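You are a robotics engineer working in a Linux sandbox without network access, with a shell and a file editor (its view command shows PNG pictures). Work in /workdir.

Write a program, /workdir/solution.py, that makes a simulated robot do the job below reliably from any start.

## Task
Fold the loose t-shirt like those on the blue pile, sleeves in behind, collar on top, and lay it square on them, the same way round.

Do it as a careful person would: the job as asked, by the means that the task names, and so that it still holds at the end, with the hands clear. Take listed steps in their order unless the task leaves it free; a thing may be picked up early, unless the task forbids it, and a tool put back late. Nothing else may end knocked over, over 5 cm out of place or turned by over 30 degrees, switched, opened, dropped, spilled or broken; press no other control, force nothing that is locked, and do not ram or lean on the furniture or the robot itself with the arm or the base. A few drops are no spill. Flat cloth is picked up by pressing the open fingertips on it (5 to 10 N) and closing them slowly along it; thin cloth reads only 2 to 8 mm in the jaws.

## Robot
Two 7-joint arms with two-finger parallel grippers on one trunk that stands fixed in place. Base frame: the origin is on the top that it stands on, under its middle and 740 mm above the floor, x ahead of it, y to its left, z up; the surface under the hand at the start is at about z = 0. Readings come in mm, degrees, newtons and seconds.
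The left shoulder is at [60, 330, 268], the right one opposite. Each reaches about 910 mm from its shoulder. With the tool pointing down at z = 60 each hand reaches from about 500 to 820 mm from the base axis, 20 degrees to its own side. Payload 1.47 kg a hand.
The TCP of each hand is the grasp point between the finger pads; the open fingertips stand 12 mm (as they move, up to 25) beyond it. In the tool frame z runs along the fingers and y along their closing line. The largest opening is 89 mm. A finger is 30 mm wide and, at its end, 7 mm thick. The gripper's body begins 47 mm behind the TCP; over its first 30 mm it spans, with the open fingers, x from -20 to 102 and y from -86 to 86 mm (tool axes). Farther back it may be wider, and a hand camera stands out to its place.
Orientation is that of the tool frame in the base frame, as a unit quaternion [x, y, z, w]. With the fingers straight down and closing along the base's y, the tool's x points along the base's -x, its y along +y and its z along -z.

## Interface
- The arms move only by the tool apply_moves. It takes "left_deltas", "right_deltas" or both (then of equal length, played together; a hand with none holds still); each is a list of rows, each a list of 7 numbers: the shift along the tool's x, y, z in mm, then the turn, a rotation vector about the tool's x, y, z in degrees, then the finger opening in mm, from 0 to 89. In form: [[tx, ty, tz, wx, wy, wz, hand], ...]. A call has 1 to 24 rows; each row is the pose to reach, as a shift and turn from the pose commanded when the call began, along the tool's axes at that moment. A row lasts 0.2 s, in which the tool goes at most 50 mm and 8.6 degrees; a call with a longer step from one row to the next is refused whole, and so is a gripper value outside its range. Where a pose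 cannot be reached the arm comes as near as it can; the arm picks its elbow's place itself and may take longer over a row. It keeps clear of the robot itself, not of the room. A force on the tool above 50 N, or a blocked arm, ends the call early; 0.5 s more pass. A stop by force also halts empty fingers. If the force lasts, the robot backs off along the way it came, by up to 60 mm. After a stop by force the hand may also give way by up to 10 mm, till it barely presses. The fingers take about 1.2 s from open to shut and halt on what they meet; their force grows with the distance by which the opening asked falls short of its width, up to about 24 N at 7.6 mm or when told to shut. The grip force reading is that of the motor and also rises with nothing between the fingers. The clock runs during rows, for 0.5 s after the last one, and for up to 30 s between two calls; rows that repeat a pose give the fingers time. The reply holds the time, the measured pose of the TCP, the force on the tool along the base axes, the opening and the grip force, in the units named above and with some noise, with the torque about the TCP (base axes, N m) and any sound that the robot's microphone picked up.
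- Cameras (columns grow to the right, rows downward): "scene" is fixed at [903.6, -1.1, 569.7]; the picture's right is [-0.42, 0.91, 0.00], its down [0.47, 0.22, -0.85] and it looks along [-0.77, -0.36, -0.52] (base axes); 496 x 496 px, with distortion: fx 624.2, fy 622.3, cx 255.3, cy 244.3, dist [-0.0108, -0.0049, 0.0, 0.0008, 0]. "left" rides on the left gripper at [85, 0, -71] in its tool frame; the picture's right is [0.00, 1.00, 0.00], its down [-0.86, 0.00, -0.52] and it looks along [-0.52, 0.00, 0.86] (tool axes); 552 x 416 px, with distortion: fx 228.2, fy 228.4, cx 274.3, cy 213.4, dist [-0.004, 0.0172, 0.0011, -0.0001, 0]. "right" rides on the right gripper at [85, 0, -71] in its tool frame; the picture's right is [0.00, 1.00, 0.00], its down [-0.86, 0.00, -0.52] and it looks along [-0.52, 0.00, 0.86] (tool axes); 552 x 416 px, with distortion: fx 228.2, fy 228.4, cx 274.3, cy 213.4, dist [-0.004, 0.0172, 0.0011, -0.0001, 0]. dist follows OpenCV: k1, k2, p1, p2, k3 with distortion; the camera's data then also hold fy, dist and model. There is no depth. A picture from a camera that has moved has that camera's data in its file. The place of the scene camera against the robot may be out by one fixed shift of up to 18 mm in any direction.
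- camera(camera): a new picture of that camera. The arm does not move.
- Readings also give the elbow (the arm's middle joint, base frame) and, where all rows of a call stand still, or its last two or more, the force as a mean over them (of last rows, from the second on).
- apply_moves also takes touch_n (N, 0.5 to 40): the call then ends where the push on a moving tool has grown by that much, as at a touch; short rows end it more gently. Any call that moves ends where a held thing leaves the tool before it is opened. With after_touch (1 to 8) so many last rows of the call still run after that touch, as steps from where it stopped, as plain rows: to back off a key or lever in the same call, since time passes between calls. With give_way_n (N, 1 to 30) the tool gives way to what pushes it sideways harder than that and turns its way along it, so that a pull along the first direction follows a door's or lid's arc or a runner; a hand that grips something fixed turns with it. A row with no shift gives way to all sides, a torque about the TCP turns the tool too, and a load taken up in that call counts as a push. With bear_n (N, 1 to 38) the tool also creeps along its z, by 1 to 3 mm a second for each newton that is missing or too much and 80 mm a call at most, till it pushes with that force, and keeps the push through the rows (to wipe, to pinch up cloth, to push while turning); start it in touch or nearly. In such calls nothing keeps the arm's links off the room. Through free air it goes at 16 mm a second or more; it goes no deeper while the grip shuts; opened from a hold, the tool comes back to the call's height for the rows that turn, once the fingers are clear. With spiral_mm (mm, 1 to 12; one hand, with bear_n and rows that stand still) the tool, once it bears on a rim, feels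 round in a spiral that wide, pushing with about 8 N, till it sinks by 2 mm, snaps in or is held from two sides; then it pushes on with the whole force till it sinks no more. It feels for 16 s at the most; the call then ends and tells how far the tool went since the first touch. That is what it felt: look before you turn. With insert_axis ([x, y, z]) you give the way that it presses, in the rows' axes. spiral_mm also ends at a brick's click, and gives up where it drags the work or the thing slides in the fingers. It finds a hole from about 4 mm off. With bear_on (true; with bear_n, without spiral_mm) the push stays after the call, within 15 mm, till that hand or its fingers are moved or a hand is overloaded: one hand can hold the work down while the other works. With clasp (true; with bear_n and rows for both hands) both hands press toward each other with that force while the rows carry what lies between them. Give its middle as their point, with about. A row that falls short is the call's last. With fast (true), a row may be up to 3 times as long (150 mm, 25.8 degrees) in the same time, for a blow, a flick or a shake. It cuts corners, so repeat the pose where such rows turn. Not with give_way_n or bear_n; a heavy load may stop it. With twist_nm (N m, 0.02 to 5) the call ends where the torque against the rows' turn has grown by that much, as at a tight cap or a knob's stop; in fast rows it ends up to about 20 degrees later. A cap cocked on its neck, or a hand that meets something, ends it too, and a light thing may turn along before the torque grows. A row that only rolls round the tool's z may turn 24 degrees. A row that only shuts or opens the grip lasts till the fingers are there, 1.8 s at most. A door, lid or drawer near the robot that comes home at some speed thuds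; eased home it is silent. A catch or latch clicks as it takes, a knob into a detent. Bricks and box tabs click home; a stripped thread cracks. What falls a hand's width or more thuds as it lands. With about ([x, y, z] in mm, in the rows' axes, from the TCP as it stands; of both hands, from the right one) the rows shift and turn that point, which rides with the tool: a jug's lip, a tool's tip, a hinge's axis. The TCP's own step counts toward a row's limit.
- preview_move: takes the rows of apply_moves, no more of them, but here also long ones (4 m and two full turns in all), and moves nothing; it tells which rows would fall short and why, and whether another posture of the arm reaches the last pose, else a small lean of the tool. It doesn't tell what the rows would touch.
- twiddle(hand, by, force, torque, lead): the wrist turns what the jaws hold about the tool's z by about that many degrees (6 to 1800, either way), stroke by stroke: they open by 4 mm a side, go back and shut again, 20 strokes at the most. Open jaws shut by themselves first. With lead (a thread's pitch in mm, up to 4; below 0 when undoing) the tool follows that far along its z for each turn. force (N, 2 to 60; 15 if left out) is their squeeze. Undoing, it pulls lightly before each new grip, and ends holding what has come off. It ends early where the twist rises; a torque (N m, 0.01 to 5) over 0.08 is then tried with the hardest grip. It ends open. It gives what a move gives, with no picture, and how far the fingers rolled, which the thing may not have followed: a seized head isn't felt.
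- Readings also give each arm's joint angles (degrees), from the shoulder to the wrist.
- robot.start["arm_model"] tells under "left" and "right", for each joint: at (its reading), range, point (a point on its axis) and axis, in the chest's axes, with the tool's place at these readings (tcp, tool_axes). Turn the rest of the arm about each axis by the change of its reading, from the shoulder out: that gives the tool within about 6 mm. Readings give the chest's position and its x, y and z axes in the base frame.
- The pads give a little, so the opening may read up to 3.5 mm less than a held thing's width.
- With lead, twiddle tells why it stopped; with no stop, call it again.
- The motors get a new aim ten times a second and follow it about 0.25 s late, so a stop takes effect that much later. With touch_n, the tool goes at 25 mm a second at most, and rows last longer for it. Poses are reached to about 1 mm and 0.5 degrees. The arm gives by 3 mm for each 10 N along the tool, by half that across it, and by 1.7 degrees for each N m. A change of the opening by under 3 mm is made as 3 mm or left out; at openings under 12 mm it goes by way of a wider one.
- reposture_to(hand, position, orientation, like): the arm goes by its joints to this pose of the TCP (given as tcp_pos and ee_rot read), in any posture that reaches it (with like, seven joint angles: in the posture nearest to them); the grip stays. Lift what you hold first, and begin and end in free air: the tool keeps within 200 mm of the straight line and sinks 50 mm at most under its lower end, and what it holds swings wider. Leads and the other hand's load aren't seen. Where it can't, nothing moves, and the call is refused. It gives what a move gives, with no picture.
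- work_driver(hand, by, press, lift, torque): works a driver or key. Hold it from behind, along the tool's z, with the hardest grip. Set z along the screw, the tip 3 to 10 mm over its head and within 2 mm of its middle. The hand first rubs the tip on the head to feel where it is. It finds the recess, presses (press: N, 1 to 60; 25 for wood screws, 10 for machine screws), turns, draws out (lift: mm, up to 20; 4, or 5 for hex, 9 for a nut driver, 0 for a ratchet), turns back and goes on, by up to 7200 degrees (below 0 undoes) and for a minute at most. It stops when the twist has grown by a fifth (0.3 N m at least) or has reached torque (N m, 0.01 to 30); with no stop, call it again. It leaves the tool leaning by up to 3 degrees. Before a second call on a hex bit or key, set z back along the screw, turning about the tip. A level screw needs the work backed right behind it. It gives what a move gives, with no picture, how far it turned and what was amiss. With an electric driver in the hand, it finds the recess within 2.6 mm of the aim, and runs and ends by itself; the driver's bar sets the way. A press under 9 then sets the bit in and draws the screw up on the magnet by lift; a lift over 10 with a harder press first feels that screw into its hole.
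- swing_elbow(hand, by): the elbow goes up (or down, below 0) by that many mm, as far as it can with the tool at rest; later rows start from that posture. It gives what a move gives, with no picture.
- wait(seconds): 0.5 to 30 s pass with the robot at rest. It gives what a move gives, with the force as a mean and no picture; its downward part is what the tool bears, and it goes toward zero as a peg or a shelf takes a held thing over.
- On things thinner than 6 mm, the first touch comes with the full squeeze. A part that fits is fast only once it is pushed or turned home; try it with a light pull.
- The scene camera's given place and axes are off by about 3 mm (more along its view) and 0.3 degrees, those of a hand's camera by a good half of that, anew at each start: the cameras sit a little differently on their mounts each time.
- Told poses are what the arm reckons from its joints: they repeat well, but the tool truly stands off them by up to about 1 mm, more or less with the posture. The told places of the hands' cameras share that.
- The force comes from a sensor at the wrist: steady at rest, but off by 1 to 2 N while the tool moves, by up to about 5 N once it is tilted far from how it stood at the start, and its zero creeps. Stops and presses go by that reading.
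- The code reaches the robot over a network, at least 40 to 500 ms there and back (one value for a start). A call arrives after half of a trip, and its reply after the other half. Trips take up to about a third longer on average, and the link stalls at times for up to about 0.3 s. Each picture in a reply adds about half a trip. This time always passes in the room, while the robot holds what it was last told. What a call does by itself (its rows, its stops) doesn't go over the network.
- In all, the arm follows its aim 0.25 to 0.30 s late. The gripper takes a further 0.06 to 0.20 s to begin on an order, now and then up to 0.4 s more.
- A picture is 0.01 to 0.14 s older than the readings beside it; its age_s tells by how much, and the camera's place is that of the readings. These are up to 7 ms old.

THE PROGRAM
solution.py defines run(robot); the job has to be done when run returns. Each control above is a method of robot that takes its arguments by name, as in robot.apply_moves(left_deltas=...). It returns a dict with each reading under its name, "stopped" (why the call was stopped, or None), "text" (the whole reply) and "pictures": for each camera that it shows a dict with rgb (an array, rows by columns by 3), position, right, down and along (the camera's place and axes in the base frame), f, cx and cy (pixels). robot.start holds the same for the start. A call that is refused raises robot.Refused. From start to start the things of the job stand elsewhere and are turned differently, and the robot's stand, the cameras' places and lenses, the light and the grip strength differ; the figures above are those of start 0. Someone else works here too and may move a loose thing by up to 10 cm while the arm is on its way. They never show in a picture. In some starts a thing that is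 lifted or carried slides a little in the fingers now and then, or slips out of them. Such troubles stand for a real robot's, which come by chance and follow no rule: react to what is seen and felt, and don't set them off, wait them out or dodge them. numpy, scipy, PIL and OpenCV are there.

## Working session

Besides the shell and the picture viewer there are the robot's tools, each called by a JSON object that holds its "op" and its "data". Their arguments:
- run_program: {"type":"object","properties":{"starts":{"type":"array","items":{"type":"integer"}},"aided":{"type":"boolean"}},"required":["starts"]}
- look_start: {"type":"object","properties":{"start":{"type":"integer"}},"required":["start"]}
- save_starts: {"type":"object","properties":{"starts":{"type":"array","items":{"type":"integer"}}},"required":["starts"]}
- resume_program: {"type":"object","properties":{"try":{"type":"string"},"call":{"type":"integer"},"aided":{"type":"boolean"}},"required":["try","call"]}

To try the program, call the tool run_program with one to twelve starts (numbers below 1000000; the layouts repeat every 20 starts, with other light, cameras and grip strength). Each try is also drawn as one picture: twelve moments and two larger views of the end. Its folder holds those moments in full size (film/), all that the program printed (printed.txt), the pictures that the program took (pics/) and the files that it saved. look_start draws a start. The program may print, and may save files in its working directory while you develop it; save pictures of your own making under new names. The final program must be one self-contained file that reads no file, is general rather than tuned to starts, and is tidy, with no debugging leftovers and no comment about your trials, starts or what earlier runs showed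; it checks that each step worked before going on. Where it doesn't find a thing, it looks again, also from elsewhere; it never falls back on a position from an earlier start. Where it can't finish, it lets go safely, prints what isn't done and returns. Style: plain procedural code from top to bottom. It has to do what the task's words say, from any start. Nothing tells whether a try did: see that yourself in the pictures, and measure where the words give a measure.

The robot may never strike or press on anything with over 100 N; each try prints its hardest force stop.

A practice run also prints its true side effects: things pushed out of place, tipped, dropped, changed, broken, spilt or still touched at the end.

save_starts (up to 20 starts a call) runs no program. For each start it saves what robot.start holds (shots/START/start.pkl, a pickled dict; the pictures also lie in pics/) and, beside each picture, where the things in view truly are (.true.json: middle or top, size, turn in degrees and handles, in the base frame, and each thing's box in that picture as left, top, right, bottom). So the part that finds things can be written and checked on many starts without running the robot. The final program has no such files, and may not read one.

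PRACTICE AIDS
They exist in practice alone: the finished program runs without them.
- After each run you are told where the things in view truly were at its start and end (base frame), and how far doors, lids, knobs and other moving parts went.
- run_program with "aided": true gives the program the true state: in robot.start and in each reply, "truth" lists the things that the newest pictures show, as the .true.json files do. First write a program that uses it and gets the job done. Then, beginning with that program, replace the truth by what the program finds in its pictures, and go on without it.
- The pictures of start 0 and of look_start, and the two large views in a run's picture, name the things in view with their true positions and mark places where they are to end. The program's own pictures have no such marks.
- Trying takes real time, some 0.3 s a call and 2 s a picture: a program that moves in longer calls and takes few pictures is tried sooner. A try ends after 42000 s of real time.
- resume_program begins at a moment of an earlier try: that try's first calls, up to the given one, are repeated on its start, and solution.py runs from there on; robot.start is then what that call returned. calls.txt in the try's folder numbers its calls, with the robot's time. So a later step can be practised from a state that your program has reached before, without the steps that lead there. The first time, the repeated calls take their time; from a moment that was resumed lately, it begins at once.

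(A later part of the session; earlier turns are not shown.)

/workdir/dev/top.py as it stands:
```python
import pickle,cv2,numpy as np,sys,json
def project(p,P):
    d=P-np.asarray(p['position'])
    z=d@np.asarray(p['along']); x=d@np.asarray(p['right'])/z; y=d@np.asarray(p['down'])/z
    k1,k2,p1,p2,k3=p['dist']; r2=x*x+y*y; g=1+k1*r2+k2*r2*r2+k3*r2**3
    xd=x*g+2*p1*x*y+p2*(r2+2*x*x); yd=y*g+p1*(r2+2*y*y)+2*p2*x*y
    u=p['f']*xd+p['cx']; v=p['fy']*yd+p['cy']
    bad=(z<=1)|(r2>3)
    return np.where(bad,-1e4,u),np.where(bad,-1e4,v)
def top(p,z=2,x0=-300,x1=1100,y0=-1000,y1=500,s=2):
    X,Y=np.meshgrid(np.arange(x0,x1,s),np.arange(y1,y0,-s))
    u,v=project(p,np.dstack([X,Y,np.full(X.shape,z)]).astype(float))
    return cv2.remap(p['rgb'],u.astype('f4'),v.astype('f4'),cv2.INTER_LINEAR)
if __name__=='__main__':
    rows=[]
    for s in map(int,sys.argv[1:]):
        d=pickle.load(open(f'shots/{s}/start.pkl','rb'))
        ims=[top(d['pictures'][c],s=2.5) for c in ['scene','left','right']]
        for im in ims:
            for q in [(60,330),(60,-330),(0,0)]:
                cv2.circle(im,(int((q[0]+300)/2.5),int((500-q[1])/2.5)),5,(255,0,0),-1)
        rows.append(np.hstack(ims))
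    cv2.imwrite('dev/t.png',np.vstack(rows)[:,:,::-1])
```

```bash
cd /workdir; wc -l dev/main.py dev/spy.py; cat dev/main.py
```

```text
  681 dev/main.py
   57 dev/spy.py
  738 total
"""Fold the loose t-shirt like those on the pile and lay it on them.

The shirt lies on its front. The right hand folds both sides in and presses the creases, then slides the strip to
where both hands reach it. Together they fold the hem up to the collar, lift the packet by its fold and lay it on the
pile, which turns its front up.

A frame is (origin, across, along) on the table. A shirt's frame has its origin in the middle of the hem and runs along
to the collar; the pile's has its origin in the middle and runs along from the collar to the fold.
A hand's stance is a yaw (the heading in which its camera looks) and a lean (a level vector: where the fingers point,
times their angle from the vertical in degrees).
"""
import cv2
import numpy as np
from scipy.optimize import least_squares
from scipy.spatial import cKDTree
from scipy.spatial.transform import Rotation

UP = np.array([0.0, 0.0, 1.0])
UPRIGHT = np.zeros(3)
FINGERTIP = 25.0        # the shut fingertips stand this far beyond the TCP
SPREAD_RISE = 13.0      # fully open, they stand this much farther back
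EMPTY = 1.5             # jaws that read less than this hold no cloth
ARM_BASE = {"left": np.array([60.0, 330.0, 0.0]), "right": np.array([60.0, -330.0, 0.0])}
SIDE = {"left": -1, "right": 1}
NEAREST, FARTHEST = 225.0, 715.0    # from an arm's base, for upright fingers on the table
WORK_HEADING = 45.0                 # along this heading both hands can work side by side
TRIES = 4


class Trouble(Exception):
    """The job cannot go on."""


class Mishap(Exception):
    """A step went wrong and may be tried again after a new look."""


# ---------------------------------------------------------------- geometry

def unit(vector):
    return vector / np.linalg.norm(vector)


def flat(point):
    return np.array([point[0], point[1], 0.0])


def heading(vector):
    return np.degrees(np.arctan2(vector[1], vector[0]))


def direction(angle):
    return np.array([np.cos(np.radians(angle)), np.sin(np.radians(angle)), 0.0])


def nearest_turn(angle, near, period):
    return angle + period * np.round((near - angle) / period)


def make_frame(origin, angle):
    return flat(origin), direction(angle - 90), direction(angle)


def to_frame(frame, points):
    origin, across, along = frame
    return np.stack([(points - origin) @ across, (points - origin) @ along], axis=-1)


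def from_frame(frame, points, z=0.0):
    origin, across, along = frame
    return origin + np.asarray(points, float) @ np.array([across, along]) + z * UP


def area(outline):
    return cv2.contourArea(outline[:, :2].astype(np.float32))


def centroid(outline):
    moments = cv2.moments(outline[:, :2].astype(np.float32))
    return np.array([moments["m10"], moments["m01"], 0.0]) / moments["m00"]


def span_at(local, along):
    """The least and the greatest across of an outline, at this place along it."""
    cut = local[np.abs(local[:, 1] - along) < 3, 0]
    if len(cut) < 2:
        raise Trouble("the shirt has lost its shape")
    return np.array([cut.min(), cut.max()])


def reach(hand, point):
    return np.linalg.norm(flat(point) - ARM_BASE[hand])


# ---------------------------------------------------------------- moving

def tool_rotation(yaw, lean):
    down = Rotation.from_euler("z", yaw, degrees=True) * Rotation.from_quat([0, 1, 0, 0])
    return Rotation.from_rotvec(np.cross(lean, UP), degrees=True) * down


def pose_now(job, hand):
    """The place of the fingertips, the yaw and the lean."""
    rotation = Rotation.from_quat(job["reply"][hand + "_ee_rot"])
    fingers = rotation.apply([0, 0, 1])
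    lean = np.degrees(np.arccos(np.clip(-fingers[2], -1, 1))) * direction(heading(fingers))
    upright = Rotation.from_rotvec(np.cross(lean, UP), degrees=True).inv() * rotation
    tip = np.array(job["reply"][hand + "_tcp_pos"]) + FINGERTIP * fingers
    return tip, nearest_turn(heading(upright.apply([-1, 0, 0])), 160, 360), lean


def holds_cloth(job, hand):
    return EMPTY < job["reply"][hand + "_gripper_width"] < 25 and hand in job["holding"]


def move_hands(robot, job, paths, pace=46.0, **options):
    """Lead each hand through its stops (fingertip, yaw, lean, opening), in step with the other."""
    last = {hand: pose_now(job, hand) for hand in paths}
    poses = {hand: [] for hand in paths}
    for stops in zip(*paths.values()):
        count = 1
        for hand, (tip, yaw, lean, _) in zip(paths, stops):
            turn = np.hypot(yaw - last[hand][1], np.linalg.norm(lean - last[hand][2]))
            count = int(max(count, np.ceil(np.linalg.norm(tip - last[hand][0]) / pace), np.ceil(turn / 7)))
        for hand, stop in zip(paths, stops):
            for part in np.arange(1, count + 1) / count:
                tip, yaw, lean = (old + part * (new - old) for old, new in zip(last[hand], stop))
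                rotation = tool_rotation(yaw, lean)
                poses[hand].append((tip - rotation.apply([0, 0, FINGERTIP]), rotation, stop[3]))
            last[hand] = stop[:3]
    for first in range(0, max(map(len, poses.values())), 24):
        rows = {}
        for hand in paths:
            origin = np.array(job["reply"][hand + "_tcp_pos"])
            back = Rotation.from_quat(job["reply"][hand + "_ee_rot"]).inv()
            rows[hand + "_deltas"] = [np.r_[back.apply(place - origin), (back * rotation).as_rotvec(degrees=True), opening].tolist()
                                      for place, rotation, opening in poses[hand][first:first + 24]]
        job["reply"] = robot.apply_moves(**rows, **options)
        trace(job, paths)  #DEV
        if job["reply"]["stopped"] and "touch_n" in options:
            return
        if not all(holds_cloth(job, hand) for hand in job["holding"]):
            raise Mishap("the cloth slipped from the fingers")
        if job["reply"]["stopped"]:
            raise Mishap("a move was stopped: " + job["reply"]["stopped"])
    if any(np.linalg.norm(pose_now(job, hand)[0] - last[hand][0]) > 20 for hand in paths):
        raise Mishap("a hand did not get to its place")


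def move(robot, job, hand, stops, **options):
    move_hands(robot, job, {hand: stops}, **options)


def take_posture(robot, job, hand, tip, yaw, like):
    """Go to an upright pose in free air, with the joints near these angles."""
    rotation = tool_rotation(yaw, UPRIGHT)
    try:
        job["reply"] = robot.reposture_to(hand=hand, position=(tip + FINGERTIP * UP).tolist(),
                                          orientation=rotation.as_quat().tolist(), like=like)
        trace(job, [hand])  #DEV
    except robot.Refused:
        print("REFUSED reposture", hand)  #DEV
        move(robot, job, hand, [(tip, yaw, UPRIGHT, 89)])


def park_left(robot, job):
    take_posture(robot, job, "left", ARM_BASE["left"] + [330, -30, 320], WORK_HEADING + 90, [5, -25, 0, 115, 0, 90, -40])


def rise(robot, job):
    """Open the hands a little and take those that are low straight up."""
    job["holding"] = []
    for hand in SIDE:
        tip, yaw, lean = pose_now(job, hand)
        if tip[2] < 120:
            move(robot, job, hand, [(tip, yaw, lean, 32), (flat(tip) + 130 * UP, yaw, lean, 32)])


# ---------------------------------------------------------------- seeing

def take_picture(robot, camera):
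    return robot.camera(camera=camera)["pictures"][camera]


def colours_at(picture, points):
    """The picture's colours at a grid of points in the base frame; black where it doesn't show them."""
    offset = points - picture["position"]
    depth = np.maximum(offset @ picture["along"], 1e-3)
    x, y = offset @ picture["right"] / depth, offset @ picture["down"] / depth
    r2 = np.minimum(x * x + y * y, 4.0)
    k1, k2, p1, p2, k3 = picture.get("dist", np.zeros(5))
    radial = 1 + r2 * (k1 + r2 * (k2 + r2 * k3))
    column = picture["cx"] + picture["f"] * (x * radial + 2 * p1 * x * y + p2 * (r2 + 2 * x * x))
    row = picture["cy"] + picture.get("fy", picture["f"]) * (y * radial + p1 * (r2 + 2 * y * y) + 2 * p2 * x * y)
    column, row = (np.where(r2 < 4.0, value, -9).astype(np.float32) for value in (column, row))
    return cv2.remap(picture["rgb"].astype(np.float32), column, row, cv2.INTER_LINEAR)


def level_grid(centre, half, z, step=1.0):
    x, y = np.meshgrid(np.arange(-half, half, step), np.arange(-half, half, step))
    return np.dstack([centre[0] + x, centre[1] + y, np.full(x.shape, float(z))])


def is_blue(colours):
    red, blue = colours[..., 0], colours[..., 2]
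    return (blue - red) / (blue + red + 20) > 0.19


def is_pale(colours):
    brightness = np.where(is_blue(colours), 0, colours.mean(axis=-1))
    return brightness > max(70, 0.55 * np.percentile(brightness, 97))


def grown(mask, pixels):
    return cv2.dilate(mask.astype(np.uint8), cv2.getStructuringElement(cv2.MORPH_ELLIPSE, (2 * pixels + 1,) * 2)) > 0


def find_table_edge(picture, spot):
    """The longest straight line between pale top and blue floor, as (outward normal, distance), or None."""
    grid = level_grid(spot, 600, 0, step=2)
    colours = colours_at(picture, grid)
    blue = is_blue(colours)
    border = blue & grown(~blue, 1) & grown(is_pale(colours), 3)
    lines = cv2.HoughLines(border.astype(np.uint8), 2, np.radians(0.25), 190)
    if lines is None:
        return None
    distance, angle = lines[0, 0]
    points = grid[border]
    points = points[np.abs((points - grid[0, 0]) @ direction(np.degrees(angle)) - 2 * distance) < 6]
    normal = direction(heading(np.linalg.svd(points - points.mean(axis=0), full_matrices=False)[2][1]))
    normal *= np.sign(points.mean(axis=0) @ normal)
    return normal, np.median(points @ normal)


def cloth_patches(job, picture, centre, z):
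    """The outlines of the larger blue things on the table, taken to lie at this height."""
    grid = level_grid(centre, 520, z)
    normal, limit = job["table_edge"]
    eye = picture["position"]
    on_table = eye @ normal + (grid - eye) @ normal * eye[2] / (eye[2] - z) < limit - 5
    mask = is_blue(colours_at(picture, grid)) & on_table
    mask = cv2.morphologyEx(mask.astype(np.uint8), cv2.MORPH_OPEN, np.ones((5, 5), np.uint8))
    contours = cv2.findContours(mask, cv2.RETR_EXTERNAL, cv2.CHAIN_APPROX_NONE)[0]
    return [flat(grid[0, 0]) + np.c_[c[:, 0], np.zeros(len(c))] for c in contours if cv2.contourArea(c) > 12000]


def look_down(robot, job, spot):
    """A picture from high above, with the spot between the open fingers."""
    ahead = direction(WORK_HEADING)
    move(robot, job, "right", [(flat(spot) + 100 * ahead + 395 * UP, WORK_HEADING + 180, 12 * ahead, 89)])
    return take_picture(robot, "right")


def measure_open_shirt(outline):
    """The frame and size of a shirt that lies open, or None if the outline is no whole shirt."""
    middle, tree = centroid(outline), cKDTree(outline)

    def asymmetry(angle):
        across = direction(angle - 90)
        mirrored = outline[::8] - 2 * np.outer((outline[::8] - middle) @ across, across)
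        return np.minimum(tree.query(mirrored)[0], 20).mean()

    angle = min(np.arange(0, 180, 0.5), key=asymmetry)
    local = to_frame(make_frame(middle, angle), outline)
    if local[np.abs(local[:, 0]).argmax(), 1] < 0:
        angle, local = angle + 180, -local
    hem = np.median(local[(np.abs(local[:, 0]) < 60) & (local[:, 1] < 0), 1])
    frame = make_frame(middle + hem * direction(angle), angle)
    local = to_frame(frame, outline)
    length = local[:, 1].max()
    half = np.ptp(span_at(local, 0.25 * length)) / 2
    if asymmetry(angle) > 4 or local[:, 0].max() < 1.25 * half:
        return None
    return {"frame": frame, "outline": outline, "length": length, "half": half}


def view_spot(frame):
    """From over this spot the fingers hide neither the hem nor the sleeves."""
    low, middle, ahead = from_frame(frame, [0, 80]), from_frame(frame, [0, 225]), direction(WORK_HEADING)
    return low + (middle - low) @ ahead * ahead


def find_shirt(robot, job):
    """Look around until the table's edge and the whole open shirt are seen."""
    for bearing in (-10, 15, -30, 35):
        spot = ARM_BASE["right"] + 420 * direction(bearing)
        for _ in range(2):
            picture = look_down(robot, job, spot)
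            job["table_edge"] = job.get("table_edge") or find_table_edge(picture, spot)
            patches = cloth_patches(job, picture, spot, 3) if job["table_edge"] else []
            outline = max(patches, key=area, default=None)
            if outline is None or area(outline) < 80000:
                break
            job["shirt"] = measure_open_shirt(outline)
            if job["shirt"]:
                describe(job, 0)  #DEV
                return
            spot = centroid(outline)
    raise Trouble("no open t-shirt was found")


def fit_frame(shirt, outline, unchanged):
    """The frame in which the unchanged parts of the old outline lie on the new one, and their misfit."""
    local = to_frame(shirt["frame"], shirt["outline"])
    local = local[unchanged(local[:, 0], local[:, 1])][::5]
    tree = cKDTree(outline)

    def misfit(pose):
        return tree.query(from_frame(make_frame(pose, pose[2]), local))[0]

    origin, _, along = shirt["frame"]
    middle = to_frame(shirt["frame"], centroid(shirt["outline"]))
    guesses = [[*origin[:2], heading(along)]]
    for angle in heading(along) + np.arange(-40, 41, 10):
        guesses.append([*(centroid(outline) - from_frame(make_frame(UPRIGHT, angle), middle))[:2], angle])
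    fits = [least_squares(misfit, guess, loss="cauchy", f_scale=3.0, x_scale=[1, 1, 0.25], max_nfev=40) for guess in guesses]
    best = min(fits, key=lambda fit: fit.cost).x
    return make_frame(best, best[2]), np.median(misfit(best))


def look_at_shirt(robot, job, unchanged, z=5.0):
    """Renew the shirt's outline and frame; unchanged(across, along) tells which parts have kept their shape."""
    shirt = job["shirt"]
    spot = view_spot(shirt["frame"])
    for shift in ([0, 0, 0], [0, 0, 0], [70, 0, 0], [0, 70, 0]):
        picture = look_down(robot, job, spot + shift)
        patches = cloth_patches(job, picture, spot, z)
        if not patches:
            continue
        outline = min(patches, key=lambda patch: np.linalg.norm(centroid(patch) - centroid(shirt["outline"])))
        frame, misfit = fit_frame(shirt, outline, unchanged)
        in_view = np.linalg.norm(view_spot(frame) - spot) < 45
        spot = view_spot(frame)
        if misfit < 5 and in_view:
            shirt.update(frame=frame, outline=outline)
            describe(job, misfit)  #DEV
            take_picture(robot, "scene")  #DEV
            return
        print("poor look", misfit, in_view)  #DEV
    raise Trouble("the shirt is no longer recognised")


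def measure_packet(outline, near):
    """The frame (in the middle, heading about near), width, length and fill of the rectangle around an outline."""
    middle, _, angle = cv2.minAreaRect(outline[:, :2].astype(np.float32))
    frame = make_frame(middle, nearest_turn(angle, near, 90))
< truncated lines 351-404 >
...ile["frame"][0]
            pictures = [look_at_pile(robot, job, spot, back) for back in (130, 10)]
            job["pile"] = measure_pile(job, pictures[1], spot, top_height(pictures, pile["outline"]))
            if job["pile"]:
                describe_pile(job, job["pile"])  #DEV
                return
    raise Trouble("the pile was not found")


def edge_offset(job, picture, edge, normal, z):
    """How far beyond this point the cloth really ends. A mishap if it doesn't lie as it was last seen."""
    steps = np.arange(-30.0, 30.0, 0.5)
    points = flat(edge) + z * UP + steps[None, :, None] * normal + np.arange(-8, 9, 2)[:, None, None] * np.cross(UP, normal)
    offset = np.median(is_blue(colours_at(picture, points)).sum(axis=1)) * 0.5 - 30
    grid = level_grid(edge, 80, z)
    covered = cv2.fillPoly(np.zeros(grid.shape[:2], np.uint8), [(job["shirt"]["outline"] - grid[0, 0])[:, :2].astype(np.int32)], 1)
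    bare = is_pale(colours_at(picture, grid)) & ~grown(covered == 0, 12)
    print("  edge offset", offset, "bare", bare.sum())  #DEV
    if abs(offset) > 18 or bare.sum() > 300:
        raise Mishap("the shirt has moved")
    return offset


# ---------------------------------------------------------------- handling cloth

def pinch(robot, job, hand, edge, normal, yaw, bite=32.0, thickness=4.0, overlap=1.0, scoop=0.0):
    """Take hold of an edge. The inner finger pins the cloth while the outer one, lower by the scoop angle, gathers it."""
    centre, lean = flat(edge) - normal * (overlap + bite / 2), -scoop * normal
    move(robot, job, hand, [(centre + (thickness + 45) * UP, yaw, lean, bite)])
    centre = centre + normal * np.clip(edge_offset(job, take_picture(robot, hand), edge, normal, thickness / 2), -10, 10)
    move(robot, job, hand, [(centre + (thickness + 5) * UP, yaw, lean, bite)], pace=25)
    move(robot, job, hand, [(centre - 6 * UP, yaw, lean, bite)], pace=5, touch_n=4)
    tip = pose_now(job, hand)[0]
    inward = np.sin(np.radians(scoop)) * UP - np.cos(np.radians(scoop)) * normal
    stops = [(tip + inward * (bite - max(opening, 4)) / 2, yaw, lean, opening) for opening in np.linspace(bite, 0, int(bite / 5) + 1)]
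    move(robot, job, hand, stops, bear_n=7)
    job["holding"].append(hand)
    if not holds_cloth(job, hand):
        raise Mishap("the fingers caught no cloth")


def arc(start, goal, height, count):
    """The stops of a swing that turns the held edge over, from one (fingertip, yaw, lean) to another."""
    stops = []
    for part in np.arange(1, count + 1) / count:
        eased = (part + (1 - np.cos(np.pi * part)) / 2) / 2
        tip = start[0] + eased * (goal[0] - start[0]) + height * np.sin(np.pi * part) * UP
        stops.append((tip, start[1] + part * (goal[1] - start[1]), start[2] + part * (goal[2] - start[2]), 0))
    return stops


def let_go(robot, job, way):
    """Open with the lower finger at rest, then draw back along the fingers, so that the edge drops flat."""
    paths = {}
    for hand in job["holding"]:
        tip, yaw, lean = pose_now(job, hand)
        _, closing, fingers = tool_rotation(yaw, lean).as_matrix().T
        opened = tip - 15 * closing * np.sign(closing @ way)
        paths[hand] = [((tip + opened) / 2, yaw, lean, 15), (opened, yaw, lean, 30),
                       (opened - 25 * fingers + 8 * way, yaw, lean, 30), (opened - 70 * fingers + 10 * UP, yaw, lean, 30)]
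    job["holding"] = []
    move_hands(robot, job, paths, pace=16)


def fold_edge(robot, job, edge, normal, goal, way, floor, lean):
    """Pinch an edge with the right hand and turn it over onto the goal, where it points this way."""
    yaw = nearest_turn(heading(normal) + 90, WORK_HEADING + 180, 180)
    pinch(robot, job, "right", edge, normal, yaw)
    start = pose_now(job, "right")
    tip = flat(goal) - 30 * way + (floor + 5) * UP
    span = np.linalg.norm(flat(tip - start[0]))
    end = (tip, nearest_turn(heading(way) + 90, yaw, 180), -lean * way)
    move(robot, job, "right", arc(start, end, max(30.0, 0.35 * span), int(max(8, span / 16))))
    let_go(robot, job, way)


def press(robot, job, spots, yaw):
    """Press the cloth down with the fingertips at each spot, as far as the spot's height."""
    stops = []
    for spot in spots:
        above = (spot + 32 * UP, yaw, UPRIGHT, 44)
        stops += [above, (spot + 8 * UP, yaw, UPRIGHT, 44), *[(spot, yaw, UPRIGHT, 44)] * 2, above]
    move(robot, job, "right", [(spots[0] + 60 * UP, yaw, UPRIGHT, 44), *stops])


def slide_shirt(robot, job, spot, target):
    """Bear on this spot of the shirt with the spread fingertips and slide it until its frame is the target."""
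    shirt = job["shirt"]
    start, goal = from_frame(shirt["frame"], spot), from_frame(target, spot)
    yaw = nearest_turn(heading(shirt["frame"][2]), WORK_HEADING + 180, 180)
    goal_yaw = yaw + nearest_turn(heading(target[2]) - heading(shirt["frame"][2]), 0, 360)
    move(robot, job, "right", [(start + (height - SPREAD_RISE) * UP, yaw, UPRIGHT, 89) for height in (60, 15)])
    move(robot, job, "right", [(start - (6 + SPREAD_RISE) * UP, yaw, UPRIGHT, 89)], pace=5, touch_n=3)
    goal = goal + pose_now(job, "right")[0][2] * UP
    move(robot, job, "right", [(goal, goal_yaw, UPRIGHT, 89)], pace=16, bear_n=4)
    move(robot, job, "right", [(goal + 60 * UP, goal_yaw, UPRIGHT, 89)])
    shirt.update(frame=target, outline=from_frame(target, to_frame(shirt["frame"], shirt["outline"])))


def pinch_corners(robot, job, frame, local, depth, inset, **grip):
    """Take the two corners at the near end of an outline, right hand first. Gives their places in the frame."""
    _, across, along = frame
    yaw, corners = heading(along) + 90, {}
    sides = span_at(local, local[:, 1].min() + depth)
    for hand, place in (("right", sides[1] - inset), ("left", sides[0] + inset)):
        corners[hand] = np.array([place, local[np.abs(local[:, 0] - place) < 10, 1].min() + 1])
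    pinch(robot, job, "right", from_frame(frame, corners["right"]), -along, yaw, **grip)
    tip = pose_now(job, "right")[0]
    above = from_frame(frame, corners["left"] + [-20, 100], 130)
    move_hands(robot, job, {"right": [(tip + 7 * UP, yaw, -10 * across, 0), (tip + 9 * UP, yaw, -28 * across, 0)],
                            "left": [((pose_now(job, "left")[0] + above) / 2, yaw, UPRIGHT, 40), (above, yaw, UPRIGHT, 40)]})
    pinch(robot, job, "left", from_frame(frame, corners["left"]), -along, yaw, **grip)
    return corners


def side_by_side(frame, half, along, z, lean):
    """A stop for each hand on a line across the frame, leaning back along it, with the wrists apart."""
    splay = {"left": 7, "right": 16}
    return {hand: (from_frame(frame, [SIDE[hand] * half, along], z), nearest_turn(heading(frame[2]) + 90, 135, 360),
                   -lean * frame[2] - SIDE[hand] * splay[hand] * frame[1], 0) for hand in SIDE}


def carry(robot, job, stops, pace):
    move_hands(robot, job, {hand: [stop[hand] for stop in stops] for hand in SIDE}, pace=pace)


# ---------------------------------------------------------------- the steps of the job

def side_view(shirt, side):
    """The shirt's frame and outline, with across pointing to this side."""
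    origin, across, along = shirt["frame"]
    frame = (origin, side * across, along)
    return frame, to_frame(frame, shirt["outline"])


def fold_sleeve(robot, job, side, crease, floor):
    frame, local = side_view(job["shirt"], side)
    sleeve = local[(local[:, 0] > job["shirt"]["half"] + 15) & (local[:, 1] > 0.4 * job["shirt"]["length"])]
    upper, lower = sleeve[(sleeve @ [1, 0.15]).argmax()], sleeve[(sleeve @ [0.3, -1]).argmax()]
    cuff, grip = unit(upper - lower), lower + 0.35 * (upper - lower)
    goal = from_frame(frame, [2 * crease - grip[0], grip[1] + 14])
    fold_edge(robot, job, from_frame(frame, grip), cuff[1] * frame[1] - cuff[0] * frame[2], goal, unit(-frame[1] - 0.4 * frame[2]), floor, 35)


def fold_hem_corner(robot, job, side, crease):
    frame, local = side_view(job["shirt"], side)
    low = local[local[:, 1] < 0.45 * job["shirt"]["length"]]
    corner = low[low[:, 0].argmax()]
    seam = low[(low[:, 1] > corner[1] + 5) & (low[:, 0] > crease + 5)]
    way = unit(seam[np.linalg.norm(seam - corner, axis=1).argmax()] - corner) if len(seam) else np.array([0.0, 1.0])
    inset = next((inset for inset in range(30, 100, 5) if reach("right", from_frame(frame, corner + inset * way)) > NEAREST), 100)
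    goal = from_frame(frame, [2 * crease - job["shirt"]["half"], inset])
    fold_edge(robot, job, from_frame(frame, corner + inset * way), way[1] * frame[1] - way[0] * frame[2], goal, -frame[1], 9, 22)


def fold_side(robot, job, side, floor):
    """Fold the sleeve over, then whatever still lies outside the crease."""
    shirt, crease = job["shirt"], job["pile"]["width"] / 2 + 3
    for _ in range(TRIES + 1):
        local = side_view(shirt, side)[1]
        outermost = local[local[:, 0].argmax()]
        if outermost[0] < crease + 20:
            return
        try:
            if outermost[1] > 0.45 * shirt["length"]:
                fold_sleeve(robot, job, side, crease, floor)
            else:
                fold_hem_corner(robot, job, side, crease)
        except Mishap as mishap:
            print("Looking again:", mishap)
            rise(robot, job)
        look_at_shirt(robot, job, lambda across, along: side * across < 60)
    raise Trouble("a side would not stay folded in")


def press_creases(robot, job):
    shirt = job["shirt"]
    local = to_frame(shirt["frame"], shirt["outline"])
    places = shirt["length"] * np.array([0.18, 0.41, 0.64, 0.86])
    spots = [from_frame(shirt["frame"], [span_at(local, place)[1] - 11, place], 5) for place in places]
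    spots += [from_frame(shirt["frame"], [0, shirt["length"] * part], 9) for part in (0.63, 0.75)]
    spots += [from_frame(shirt["frame"], [span_at(local, place)[0] + 11, place], 5) for place in places[::-1]]
    press(robot, job, [spot for spot in spots if reach("right", spot) > NEAREST], heading(shirt["frame"][2]) + 90)
    look_at_shirt(robot, job, lambda across, along: along > 0)


def work_site(job):
    """The frame for the strip: the hem within both hands' reach, the whole of it on the table and clear of the pile."""
    length, (normal, limit) = job["shirt"]["length"], job["table_edge"]
    strip = np.array([[across, along] for across in (-100, 100) for along in np.linspace(0, length - 20, 12)])
    pile = cKDTree(job["pile"]["outline"])

    def margin(frame):
        grip, points = from_frame(frame, [-72, 17]), from_frame(frame, strip)
        return min(FARTHEST - reach("left", grip), reach("right", grip) - 165, limit + 5 - (points @ normal).max(),
                   (pile.query(points)[0].min() - 15) / 2) - 0.3 * abs(heading(frame[2]) - WORK_HEADING + 2)

    sites = [make_frame(ARM_BASE["right"] + [x, y, 0], angle) for x in range(180, 280, 5) for y in range(-140, -40, 5)
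             for angle in WORK_HEADING + np.arange(-22, 1, 5)]
    return max(sites, key=margin)


def bring_within_reach(robot, job):
    shirt, site = job["shirt"], work_site(job)
    print("site", site[0] @ AA, site[0] @ BB, heading(site[2]))  #DEV
    for _ in range(TRIES):
        ends = [[0, 0], [0, shirt["length"]]]
        if (np.linalg.norm(from_frame(shirt["frame"], ends) - from_frame(site, ends), axis=1) < [15, 35]).all():
            return
        along = 0.5 * shirt["length"]
        slide_shirt(robot, job, [span_at(to_frame(shirt["frame"], shirt["outline"]), along).mean(), along], site)
        look_at_shirt(robot, job, lambda across, along: along < 0.9 * shirt["length"])
    raise Trouble("the shirt could not be slid within reach of both hands")


def fold_in_half(robot, job):
    shirt = job["shirt"]
    frame = shirt["frame"]
    _, across, along = frame
    local = to_frame(frame, shirt["outline"])
    corners = pinch_corners(robot, job, frame, local, 30, 24, thickness=6)
    half = (corners["right"][0] - corners["left"][0]) / 2
    middle = np.mean([span_at(local, part * shirt["length"]).mean() for part in (0.75, 0.82, 0.88)])
    end = 2 * (shirt["length"] - job["pile"]["length"]) - 36
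    paths = {}
    for hand, splay in (("left", 15), ("right", 8)):
        start = pose_now(job, hand)
        goal = from_frame(frame, [middle + SIDE[hand] * half, end - corners[hand][1]], 19)
        paths[hand] = arc(start, (goal, start[1], -25 * along - SIDE[hand] * splay * across), 150, 24)
    move_hands(robot, job, paths)
    let_go(robot, job, along)
    park_left(robot, job)
    look_at_shirt(robot, job, lambda across, along: along > 0.6 * shirt["length"], z=10)


def lay_on_pile(robot, job):
    shirt, top = job["shirt"], job["pile"]["top"]
    packet = measure_packet(shirt["outline"], heading(shirt["frame"][2]))
    describe_pile(job, packet)  #DEV
    frame = packet["frame"]
    corners = pinch_corners(robot, job, frame, to_frame(frame, shirt["outline"]), 45, 28, bite=40, thickness=16, overlap=-2, scoop=12)
    half = (corners["right"][0] - corners["left"][0]) / 2
    home = make_frame((pose_now(job, "left")[0] + pose_now(job, "right")[0]) / 2, heading(frame[2]))
    high = top + job["pile"]["length"] + 10
    carry(robot, job, [side_by_side(home, half, 10, 80, 0), side_by_side(home, half, 35, 190, 5), side_by_side(home, half, 35, high, 5)], 22)
    pile = job["pile"]
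    carry(robot, job, [side_by_side(pile["frame"], half, 230, high, 5)], 30)
    seen = measure_pile(job, take_picture(robot, "right"), pile["frame"][0], top)
    describe_pile(job, seen)  #DEV
    describe_pile(job, measure_pile(job, take_picture(robot, "left"), pile["frame"][0], top))  #DEV
    take_picture(robot, "scene")  #DEV
    frame, collar, fold = pile["frame"], -pile["length"] / 2, pile["length"] / 2
    carry(robot, job, [side_by_side(frame, half, collar + 50, high, 52), side_by_side(frame, half, collar + 2, high - 10, 55)], 30)
    descent = [(collar + 2, 188), (collar + 40, 148), (0, 88), (fold - 65, 46), (fold - 40, 14)]
    carry(robot, job, [side_by_side(frame, half, along, top + z, 55) for along, z in descent], 15)
    let_go(robot, job, frame[2])


def inspect(robot, job):
    pile = job["pile"]
    park_left(robot, job)
    describe_pile(job, measure_pile(job, look_at_pile(robot, job, pile["frame"][0], 10), pile["frame"][0], pile["top"] + 15))  #DEV


def run(robot):
    job = {"reply": robot.start, "holding": []}
    robot = Spy(robot, job)  #DEV
    park_left(robot, job)
    take_posture(robot, job, "right", ARM_BASE["right"] + [450, 0, 380], WORK_HEADING + 180, [0, -3, 0, 95, 0, 85, -45])
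    find_shirt(robot, job)
    find_pile(robot, job)
    fold_side(robot, job, 1, floor=9)
    fold_side(robot, job, -1, floor=14)
    save(job, "strip")  #DEV
    press_creases(robot, job)
    bring_within_reach(robot, job)
    save(job, "slid")  #DEV
    fold_in_half(robot, job)
    save(job, "half")  #DEV
    lay_on_pile(robot, job)
    inspect(robot, job)
    finale(robot, job)  #DEV
```

```bash
cd /workdir; cat dev/spy.py; cat dev/mk.py; cat dev/t1.py; cat dev/w.py; ls; ls runs 2>/dev/null
```

```text
import time, pickle, sys
AA=np.array([1,-1,0])/2**.5; BB=np.array([1,1,0])/2**.5
def T(a,b,z=0): return a*AA+b*BB+z*UP
np.set_printoptions(precision=1,suppress=True,linewidth=200)
class Spy:
    def __init__(s,robot,job): s.r=robot; s.job=job; job['calls']=job.get('calls',0); s.Refused=robot.Refused; s.start=robot.start
    def __getattr__(s,n):
        f=getattr(s.r,n)
        def g(**k):
            r=f(**k); s.job['calls']+=1
            if r.get('truth'): s.job['truth']={**s.job.get('truth',{}),**{(t['name'],t['centre'][2]>20 and 'folded' in t['name']):t for t in r['truth']}}
            return r
        return g
def trace(job,hands):
    r=job['reply'];f=sys._getframe(1);names=[]
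    while f and f.f_code.co_name not in('run',):
        if f.f_code.co_name not in('move','move_hands','carry'): names.append(f.f_code.co_name)
        f=f.f_back
    for h in hands:
        p=pose_now(job,h)[0];e=np.array(r[h+'_elbow'])
        odd=[l for l in r['text'].split('\n') if ':' not in l[:28] and 'joints allow' not in l and l.strip()]
        print(f"{job.get('calls',0):3d} {(names or ['run'])[0][:13]:13s} t={r['t']:.1f} {h[0]} ({p@AA:.0f},{p@BB:.0f},{p[2]:.1f}) Fz={r[h+'_contact_force'][2]} w={r[h+'_gripper_width']} gf={r[h+'_grip_force']} q={[round(x) for x in r[h+'_joint angles']]} eb={e@BB:.0f} {(r['stopped'] or '')[:70]} {'' if r['stopped'] else ' | '.join(odd)[:130]}",flush=True)
def describe(job,err):
    shirt=job['shirt'];o,u,v=shirt['frame'];L=to_frame(shirt['frame'],shirt['outline'])
    prof=[]
    for y in range(15,440,50):
        s=L[np.abs(L[:,1]-y)<1.5,0]
        if len(s): prof.append(f"{y}:{s.min():.0f}/{s.max():.0f}")
    t=job.get('truth',{}).get(('blue t-shirt',False))
    print(f"## o=({o@AA:.0f},{o@BB:.0f}) hd={heading(v):.1f} fit={err:.1f} v={L[:,1].min():.0f}..{L[:,1].max():.0f} top={t and t['top_z']}",' '.join(prof),flush=True)
def describe_pile(job,p):
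    if not p: print('## packet None'); return
    o,u,v=p['frame'];s=f"## packet ({o@AA:.1f},{o@BB:.1f}) hd={heading(v):.1f} {p['width']:.0f}x{p['length']:.0f} fill={p['fill']:.2f} top={p.get('top')} edge={heading(job['table_edge'][0]):.1f},{job['table_edge'][1]:.1f}"
    t=job.get('truth',{}).get(('folded blue t-shirt',True))
    if t: s+=f" true pile ({np.array(t['centre'])@AA:.1f},{np.array(t['centre'])@BB:.1f}) hd={t['yaw']-90}"
    print(s,flush=True)
def save(job,name):
    pickle.dump({k:v for k,v in job.items() if k!='reply'},open(f'state_{name}.pkl','wb')); print('SAVED',name,'call',job['calls'],'t',job['reply']['t'])
def tell(job,tag=''):
    t=job.get('truth',{}).get(('blue t-shirt',False));p=job.get('truth',{}).get(('folded blue t-shirt',True))
    if t and p:
        pile=make_frame(np.array(p['centre']),p['yaw']-90)
        f=lambda P:[tuple(int(round(x)) for x in (*to_frame(pile,np.array(p)),p[2])) for p in P]
        print('## TRUE',tag,'top',t['top_z'],'c',f([t['centre']]),'corners',f(t['corners']),'own',f(t['own_corners']),'neck',f([t['neck']]),flush=True)
def finale(robot,job):
    pile=job['pile']['frame'];o,u,v=pile;yaw=heading(v)+90
    move(robot,job,'right',[(from_frame(pile,[200,90],180),yaw,-20*u,89),(from_frame(pile,[175,10],72),yaw,-42*u,89)])
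    take_picture(robot,'right');tell(job)
    move(robot,job,'right',[(from_frame(pile,[200,90],180),yaw,-20*u,89),(T(600,100,300),yaw,UPRIGHT,89)])
    take_picture(robot,'scene')
def restore(robot,states):
    import base64,zlib
    t=robot.start['t']
    job=pickle.loads(zlib.decompress(base64.b64decode(min(states,key=lambda s:abs(s[0]-t))[1]))); job['reply']=robot.start
    return job
"""mk.py [final | eN.py t:state.pkl ...] -> solution.py"""
import sys,base64,zlib,re
main=open('/workdir/dev/main.py').read()
if sys.argv[1:]==['final']:
    out=''.join(l for l in main.splitlines(True) if '#DEV' not in l)
else:
    out=main+open('/workdir/dev/spy.py').read()
    if sys.argv[1:]:
        st=[(float(a.split(':')[0]),base64.b64encode(zlib.compress(open(a.split(':')[1],'rb').read())).decode()) for a in sys.argv[2:]]
        out+=f'\nSTATES={st!r}\n'+open('/workdir/dev/'+sys.argv[1]).read()
open('/workdir/solution.py','w').write(out)
import sys,glob;sys.path.insert(0,'/workdir/dev');sys.path.insert(0,'/workdir')
from solution import *
from v import load as _l
def load(f):
    p=_l(f); return {k:(np.array(x) if isinstance(x,list) else x) for k,x in p.items()}
if __name__=='__main__':
  for r in ['008_start4','008_start13']:
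    p=load(f'runs/{r}/pics/009_right.png');t0=time.time()
    e=find_table_edge(p,T(615,55));print(heading(e[0]),e[1],time.time()-t0)
    job={'table_edge':e}
    job['shirt']=measure_open_shirt(max(cloth_patches(job,p,T(615,55),3),key=area));describe(job,0)
    q=load(f'runs/{r}/pics/005_right.png')
    pile=measure_pile(job,q,T(200,90),30);describe_pile(job,pile)
    z=top_height([p,q],pile['outline']);job['pile']=measure_pile(job,q,T(200,90),z);describe_pile(job,job['pile'])
    t0=time.time();s=work_site(job);print(s[0]@AA,s[0]@BB,heading(s[2]),time.time()-t0)
    h=load(f'runs/{r}/pics/011_right.png');fr=job['shirt']['frame']
    edge_offset(job,h,from_frame(fr,[220,278]),unit(0.86*fr[1]-0.5*fr[2]),2)
"""w.py run:name ... [cols=N] [s=scale]; name prefix t = top view, z = zoomed top view of the shirt area"""
import sys,glob,os,cv2,numpy as np
sys.path.insert(0,os.path.dirname(__file__))
from v import *
def pick(d,n):
    if n[0] in 'RSL':
        return [f for f in sorted(glob.glob(f'{d}/pics/*_'+{'R':'right','S':'scene','L':'left'}[n[0]]+'.png'))][int(n[1:])]
    return sorted(glob.glob(f'{d}/pics/{n}*.png'))[0]
if os.path.exists('dev/v.png'): os.remove('dev/v.png')
ims=[];cols=3;sc=1;d=None
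for a in sys.argv[1:]:
    if a.startswith('cols='): cols=int(a[5:]);continue
    if a.startswith('s='): sc=float(a[2:]);continue
    if ':' in a:
        r,a=a.split(':'); r=r.split('_'); d=sorted(glob.glob(f'runs/{r[0]}*'+(f'start{r[1]}' if len(r)>1 else '')))[0]
    m=a[0] if a[0] in 'tzpf' else ''
    n=a[len(m):]
    if m=='f':
        f=sorted(glob.glob(f'{d}/film/{n}*.png'))[0]; im=cv2.imread(f)[:,:,::-1].copy()
    else:
        f=pick(d,n); p=load(f)
        im={'t':lambda:ttop(p,s=1.7),'z':lambda:ttop(p,a0=320,a1=900,b0=-240,b1=340,s=1.15),'p':lambda:ttop(p,z=55,a0=0,a1=400,b0=-110,b1=290,s=0.8),'':lambda:p['rgb']}[m]()
    if sc!=1: im=cv2.resize(im,None,fx=sc,fy=sc,interpolation=cv2.INTER_AREA)
    im=np.ascontiguousarray((255*(im/255.)**0.8).astype('u1'))
    cv2.putText(im,os.path.basename(d)+' '+os.path.basename(f)[:-4],(5,14),0,0.45,(255,0,0),1); ims.append(im)
mont(ims,min(cols,len(ims)))
dev
pics
runs
shots
solution.py
start0
002_start4
003_start0
003_start2
003_start4
004_start2
004_start4
005_start18
006_start18
007_start4
008_start13
008_start4
009_start13
010_start13
011_start19
012_start13
013_start13
014_start13
```

```bash
cd /workdir; sed -n 345,408p dev/main.py; cat dev/v.py; cat dev/side.py; cat shots/13/pics/*scene*.true.json | head -c 3000
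```

```text
    middle, _, angle = cv2.minAreaRect(outline[:, :2].astype(np.float32))
    frame = make_frame(middle, nearest_turn(angle, near, 90))
    local = to_frame(frame, outline)
    places = np.linspace(-0.3, 0.3, 7) * np.ptp(local[:, 1])
    slope = np.polyfit(places, [span_at(local, place).mean() for place in places], 1)[0]
    frame = make_frame(middle, heading(frame[2]) - np.degrees(slope))
    local = to_frame(frame, outline)
    sides = np.median([span_at(local, place) for place in places], axis=0)
    ends = np.array([local[:, 1].min(), local[:, 1].max()])
    frame = make_frame(from_frame(frame, [sides.mean(), ends.mean()]), heading(frame[2]))
    return {"frame": frame, "outline": outline, "width": np.ptp(sides), "length": np.ptp(ends),
            "fill": area(outline) / np.ptp(sides) / np.ptp(ends)}


def measure_pile(job, picture, spot, z):
    """The folded shirt that is seen whole near this spot, or None. The collar is at the end with the notch."""
    for outline in sorted(cloth_patches(job, picture, spot, z), key=lambda patch: np.linalg.norm(centroid(patch) - spot)):
        _, size, angle = cv2.minAreaRect(outline[:, :2].astype(np.float32))
        if not 140 < min(size) < max(size) < 320 or area(outline) < 0.8 * size[0] * size[1]:
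            continue
        angle += 90 * (size[1] > size[0])
        pile = measure_packet(outline, angle)
        local = to_frame(pile["frame"], outline)
        centre_line = local[np.abs(local[:, 0]) < 15, 1]
        if centre_line.min() + centre_line.max() < 0:
            pile = measure_packet(outline, angle + 180)
        return {**pile, "top": z}
    return None


def top_height(pictures, outline):
    """The height at which two pictures agree best about what lies within an outline."""
    middle = centroid(outline)

    def agreement(z):
        views = [colours_at(picture, level_grid(middle, 75, z, step=1.5))[..., 0] for picture in pictures]
        views = [cv2.GaussianBlur(view, (0, 0), 1) - cv2.GaussianBlur(view, (0, 0), 6) for view in views]
        return np.corrcoef(views[0].ravel(), views[1].ravel())[0, 1]

    return float(max(range(5, 130), key=agreement))


def look_at_pile(robot, job, spot, back=40):
    """A picture from over the pile, with the wrist kept well away from the arm's base."""
    _, across, ahead = make_frame(spot, WORK_HEADING)
    tip = flat(spot) - 25 * across + back * ahead + 290 * UP
    move(robot, job, "right", [(tip, WORK_HEADING + 90, 20 * across - 12 * ahead, 89)])
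    return take_picture(robot, "right")


def find_pile(robot, job):
    """Look around between the arms for the pile, then measure it from two places."""
    for spot in ([210, -70, 0], [240, 30, 0], [300, -160, 0]):
        pile = measure_pile(job, look_at_pile(robot, job, spot), flat(spot), 30)
        if pile:
            spot = pile["frame"][0]
            pictures = [look_at_pile(robot, job, spot, back) for back in (130, 10)]
            job["pile"] = measure_pile(job, pictures[1], spot, top_height(pictures, pile["outline"]))
            if job["pile"]:
                describe_pile(job, job["pile"])  #DEV
                return
    raise Trouble("the pile was not found")


"""v.py rundir [names...]  -> montage dev/v.png ; name with prefix t: gives top view in table frame"""
import sys,json,glob,os,cv2,numpy as np
sys.path.insert(0,os.path.dirname(__file__))
from top import project
def load(f):
    p=json.load(open(f[:-4]+'.json')); p['rgb']=cv2.imread(f)[:,:,::-1].copy(); return p
A=np.array([1,-1,0])/2**.5; B=np.array([1,1,0])/2**.5
def ttop(p,z=3,a0=50,a1=950,b0=-280,b1=400,s=1.25):
    a,b=np.meshgrid(np.arange(a0,a1,s),np.arange(b1,b0,-s))
    P=a[...,None]*A+b[...,None]*B+np.array([0,0,z])
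    u,v=project(p,P)
    im=cv2.remap(p['rgb'],u.astype('f4'),v.astype('f4'),cv2.INTER_CUBIC)
    for x in range(-1000,1000,100):
        for y in range(-1000,1000,100):
            cv2.circle(im,(int((x-a0)/s),int((b1-y)/s)),1,(255,0,0),-1)
    return im
def mont(ims,cols,out='dev/v.png'):
    H=max(i.shape[0] for i in ims);W=max(i.shape[1] for i in ims)
    ims=[np.pad(i,((0,H-i.shape[0]),(0,W-i.shape[1]),(0,0))) for i in ims]
    while len(ims)%cols: ims.append(np.zeros_like(ims[0]))
    cv2.imwrite(out,np.vstack([np.hstack(ims[i:i+cols]) for i in range(0,len(ims),cols)])[:,:,::-1])
if __name__=='__main__':
    d=sorted(glob.glob(f'runs/{sys.argv[1]}*'))[0]; names=sys.argv[2:]
    if not names: names=[os.path.basename(f)[:-4] for f in sorted(glob.glob(d+'/pics/*.png')) if not os.path.basename(f).startswith('000')]
    ims=[]
    for n in names:
        t=n.startswith('t'); f=sorted(glob.glob(f"{d}/pics/{n.lstrip('t')}*.png"))[0]
        p=load(f); im=ttop(p) if t else p['rgb']
        cv2.putText(im,os.path.basename(f)[:-4],(5,18),0,0.55,(255,255,0),2); ims.append(im)
    mont(ims,min(len(ims),2 if any(n.startswith('t') for n in names) else 3))
"""side.py rundir cx cy heading names..: upright side views of the pile"""
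import cv2,numpy as np,sys,glob
sys.path.insert(0,'/workdir/dev')
from v import *
from top import project
ims=[]
c=np.array([float(sys.argv[1]),float(sys.argv[2]),0]);hd=np.radians(float(sys.argv[3]));v=np.array([np.cos(hd),np.sin(hd),0]);u=np.array([v[1],-v[0],0])
for f in sys.argv[4:]:
    p=load(f)
    y,z=np.meshgrid(np.arange(-150,150,.33),np.arange(100,-10,-.33))
    U,V=project(p,c+85*u+y[...,None]*v+z[...,None]*np.array([0,0,1.]))
    im=cv2.remap(p['rgb'],U.astype('f4'),V.astype('f4'),cv2.INTER_CUBIC)
    im=np.ascontiguousarray((255*(im/255.)**0.65).astype('u1'))
    for zz in (0,21,42,63,84): cv2.line(im,(0,int((100-zz)*3)),(60,int((100-zz)*3)),(255,0,0),1)
    ims.append(im)
mont(ims,1)
{"time_s": 0.0, "things": [{"name": "blue t-shirt", "centre": [441.0, -434.0, 2.0], "corners": [[685.0, -565.0, 3.0], [380.0, -164.0, 3.0], [156.0, -441.0, 2.0], [358.0, -707.0, 2.0]], "top_z": 8.0, "own_corners": [[358.0, -707.0, 2.0], [156.0, -441.0, 2.0], [380.0, -164.0, 3.0], [685.0, -565.0, 3.0]], "lies_open": 1.0, "neck": [603.0, -311.0, 2.0], "box": [-2, 268, 369, 501]}, {"name": "folded blue t-shirt", "centre": [175.0, -93.0, 31.0], "size": [189.0, 229.0, 21.0], "yaw": 134.0, "tilt": 0, "foot_top_z": [21.0, 42.0], "box": [161, 115, 318, 202]}, {"name": "folded blue t-shirt", "centre": [161.0, -94.0, 10.0], "size": [189.0, 229.0, 21.0], "yaw": 131.0, "tilt": 0, "foot_top_z": [-2.0, 22.0], "box": [158, 138, 306, 211]}]}
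```

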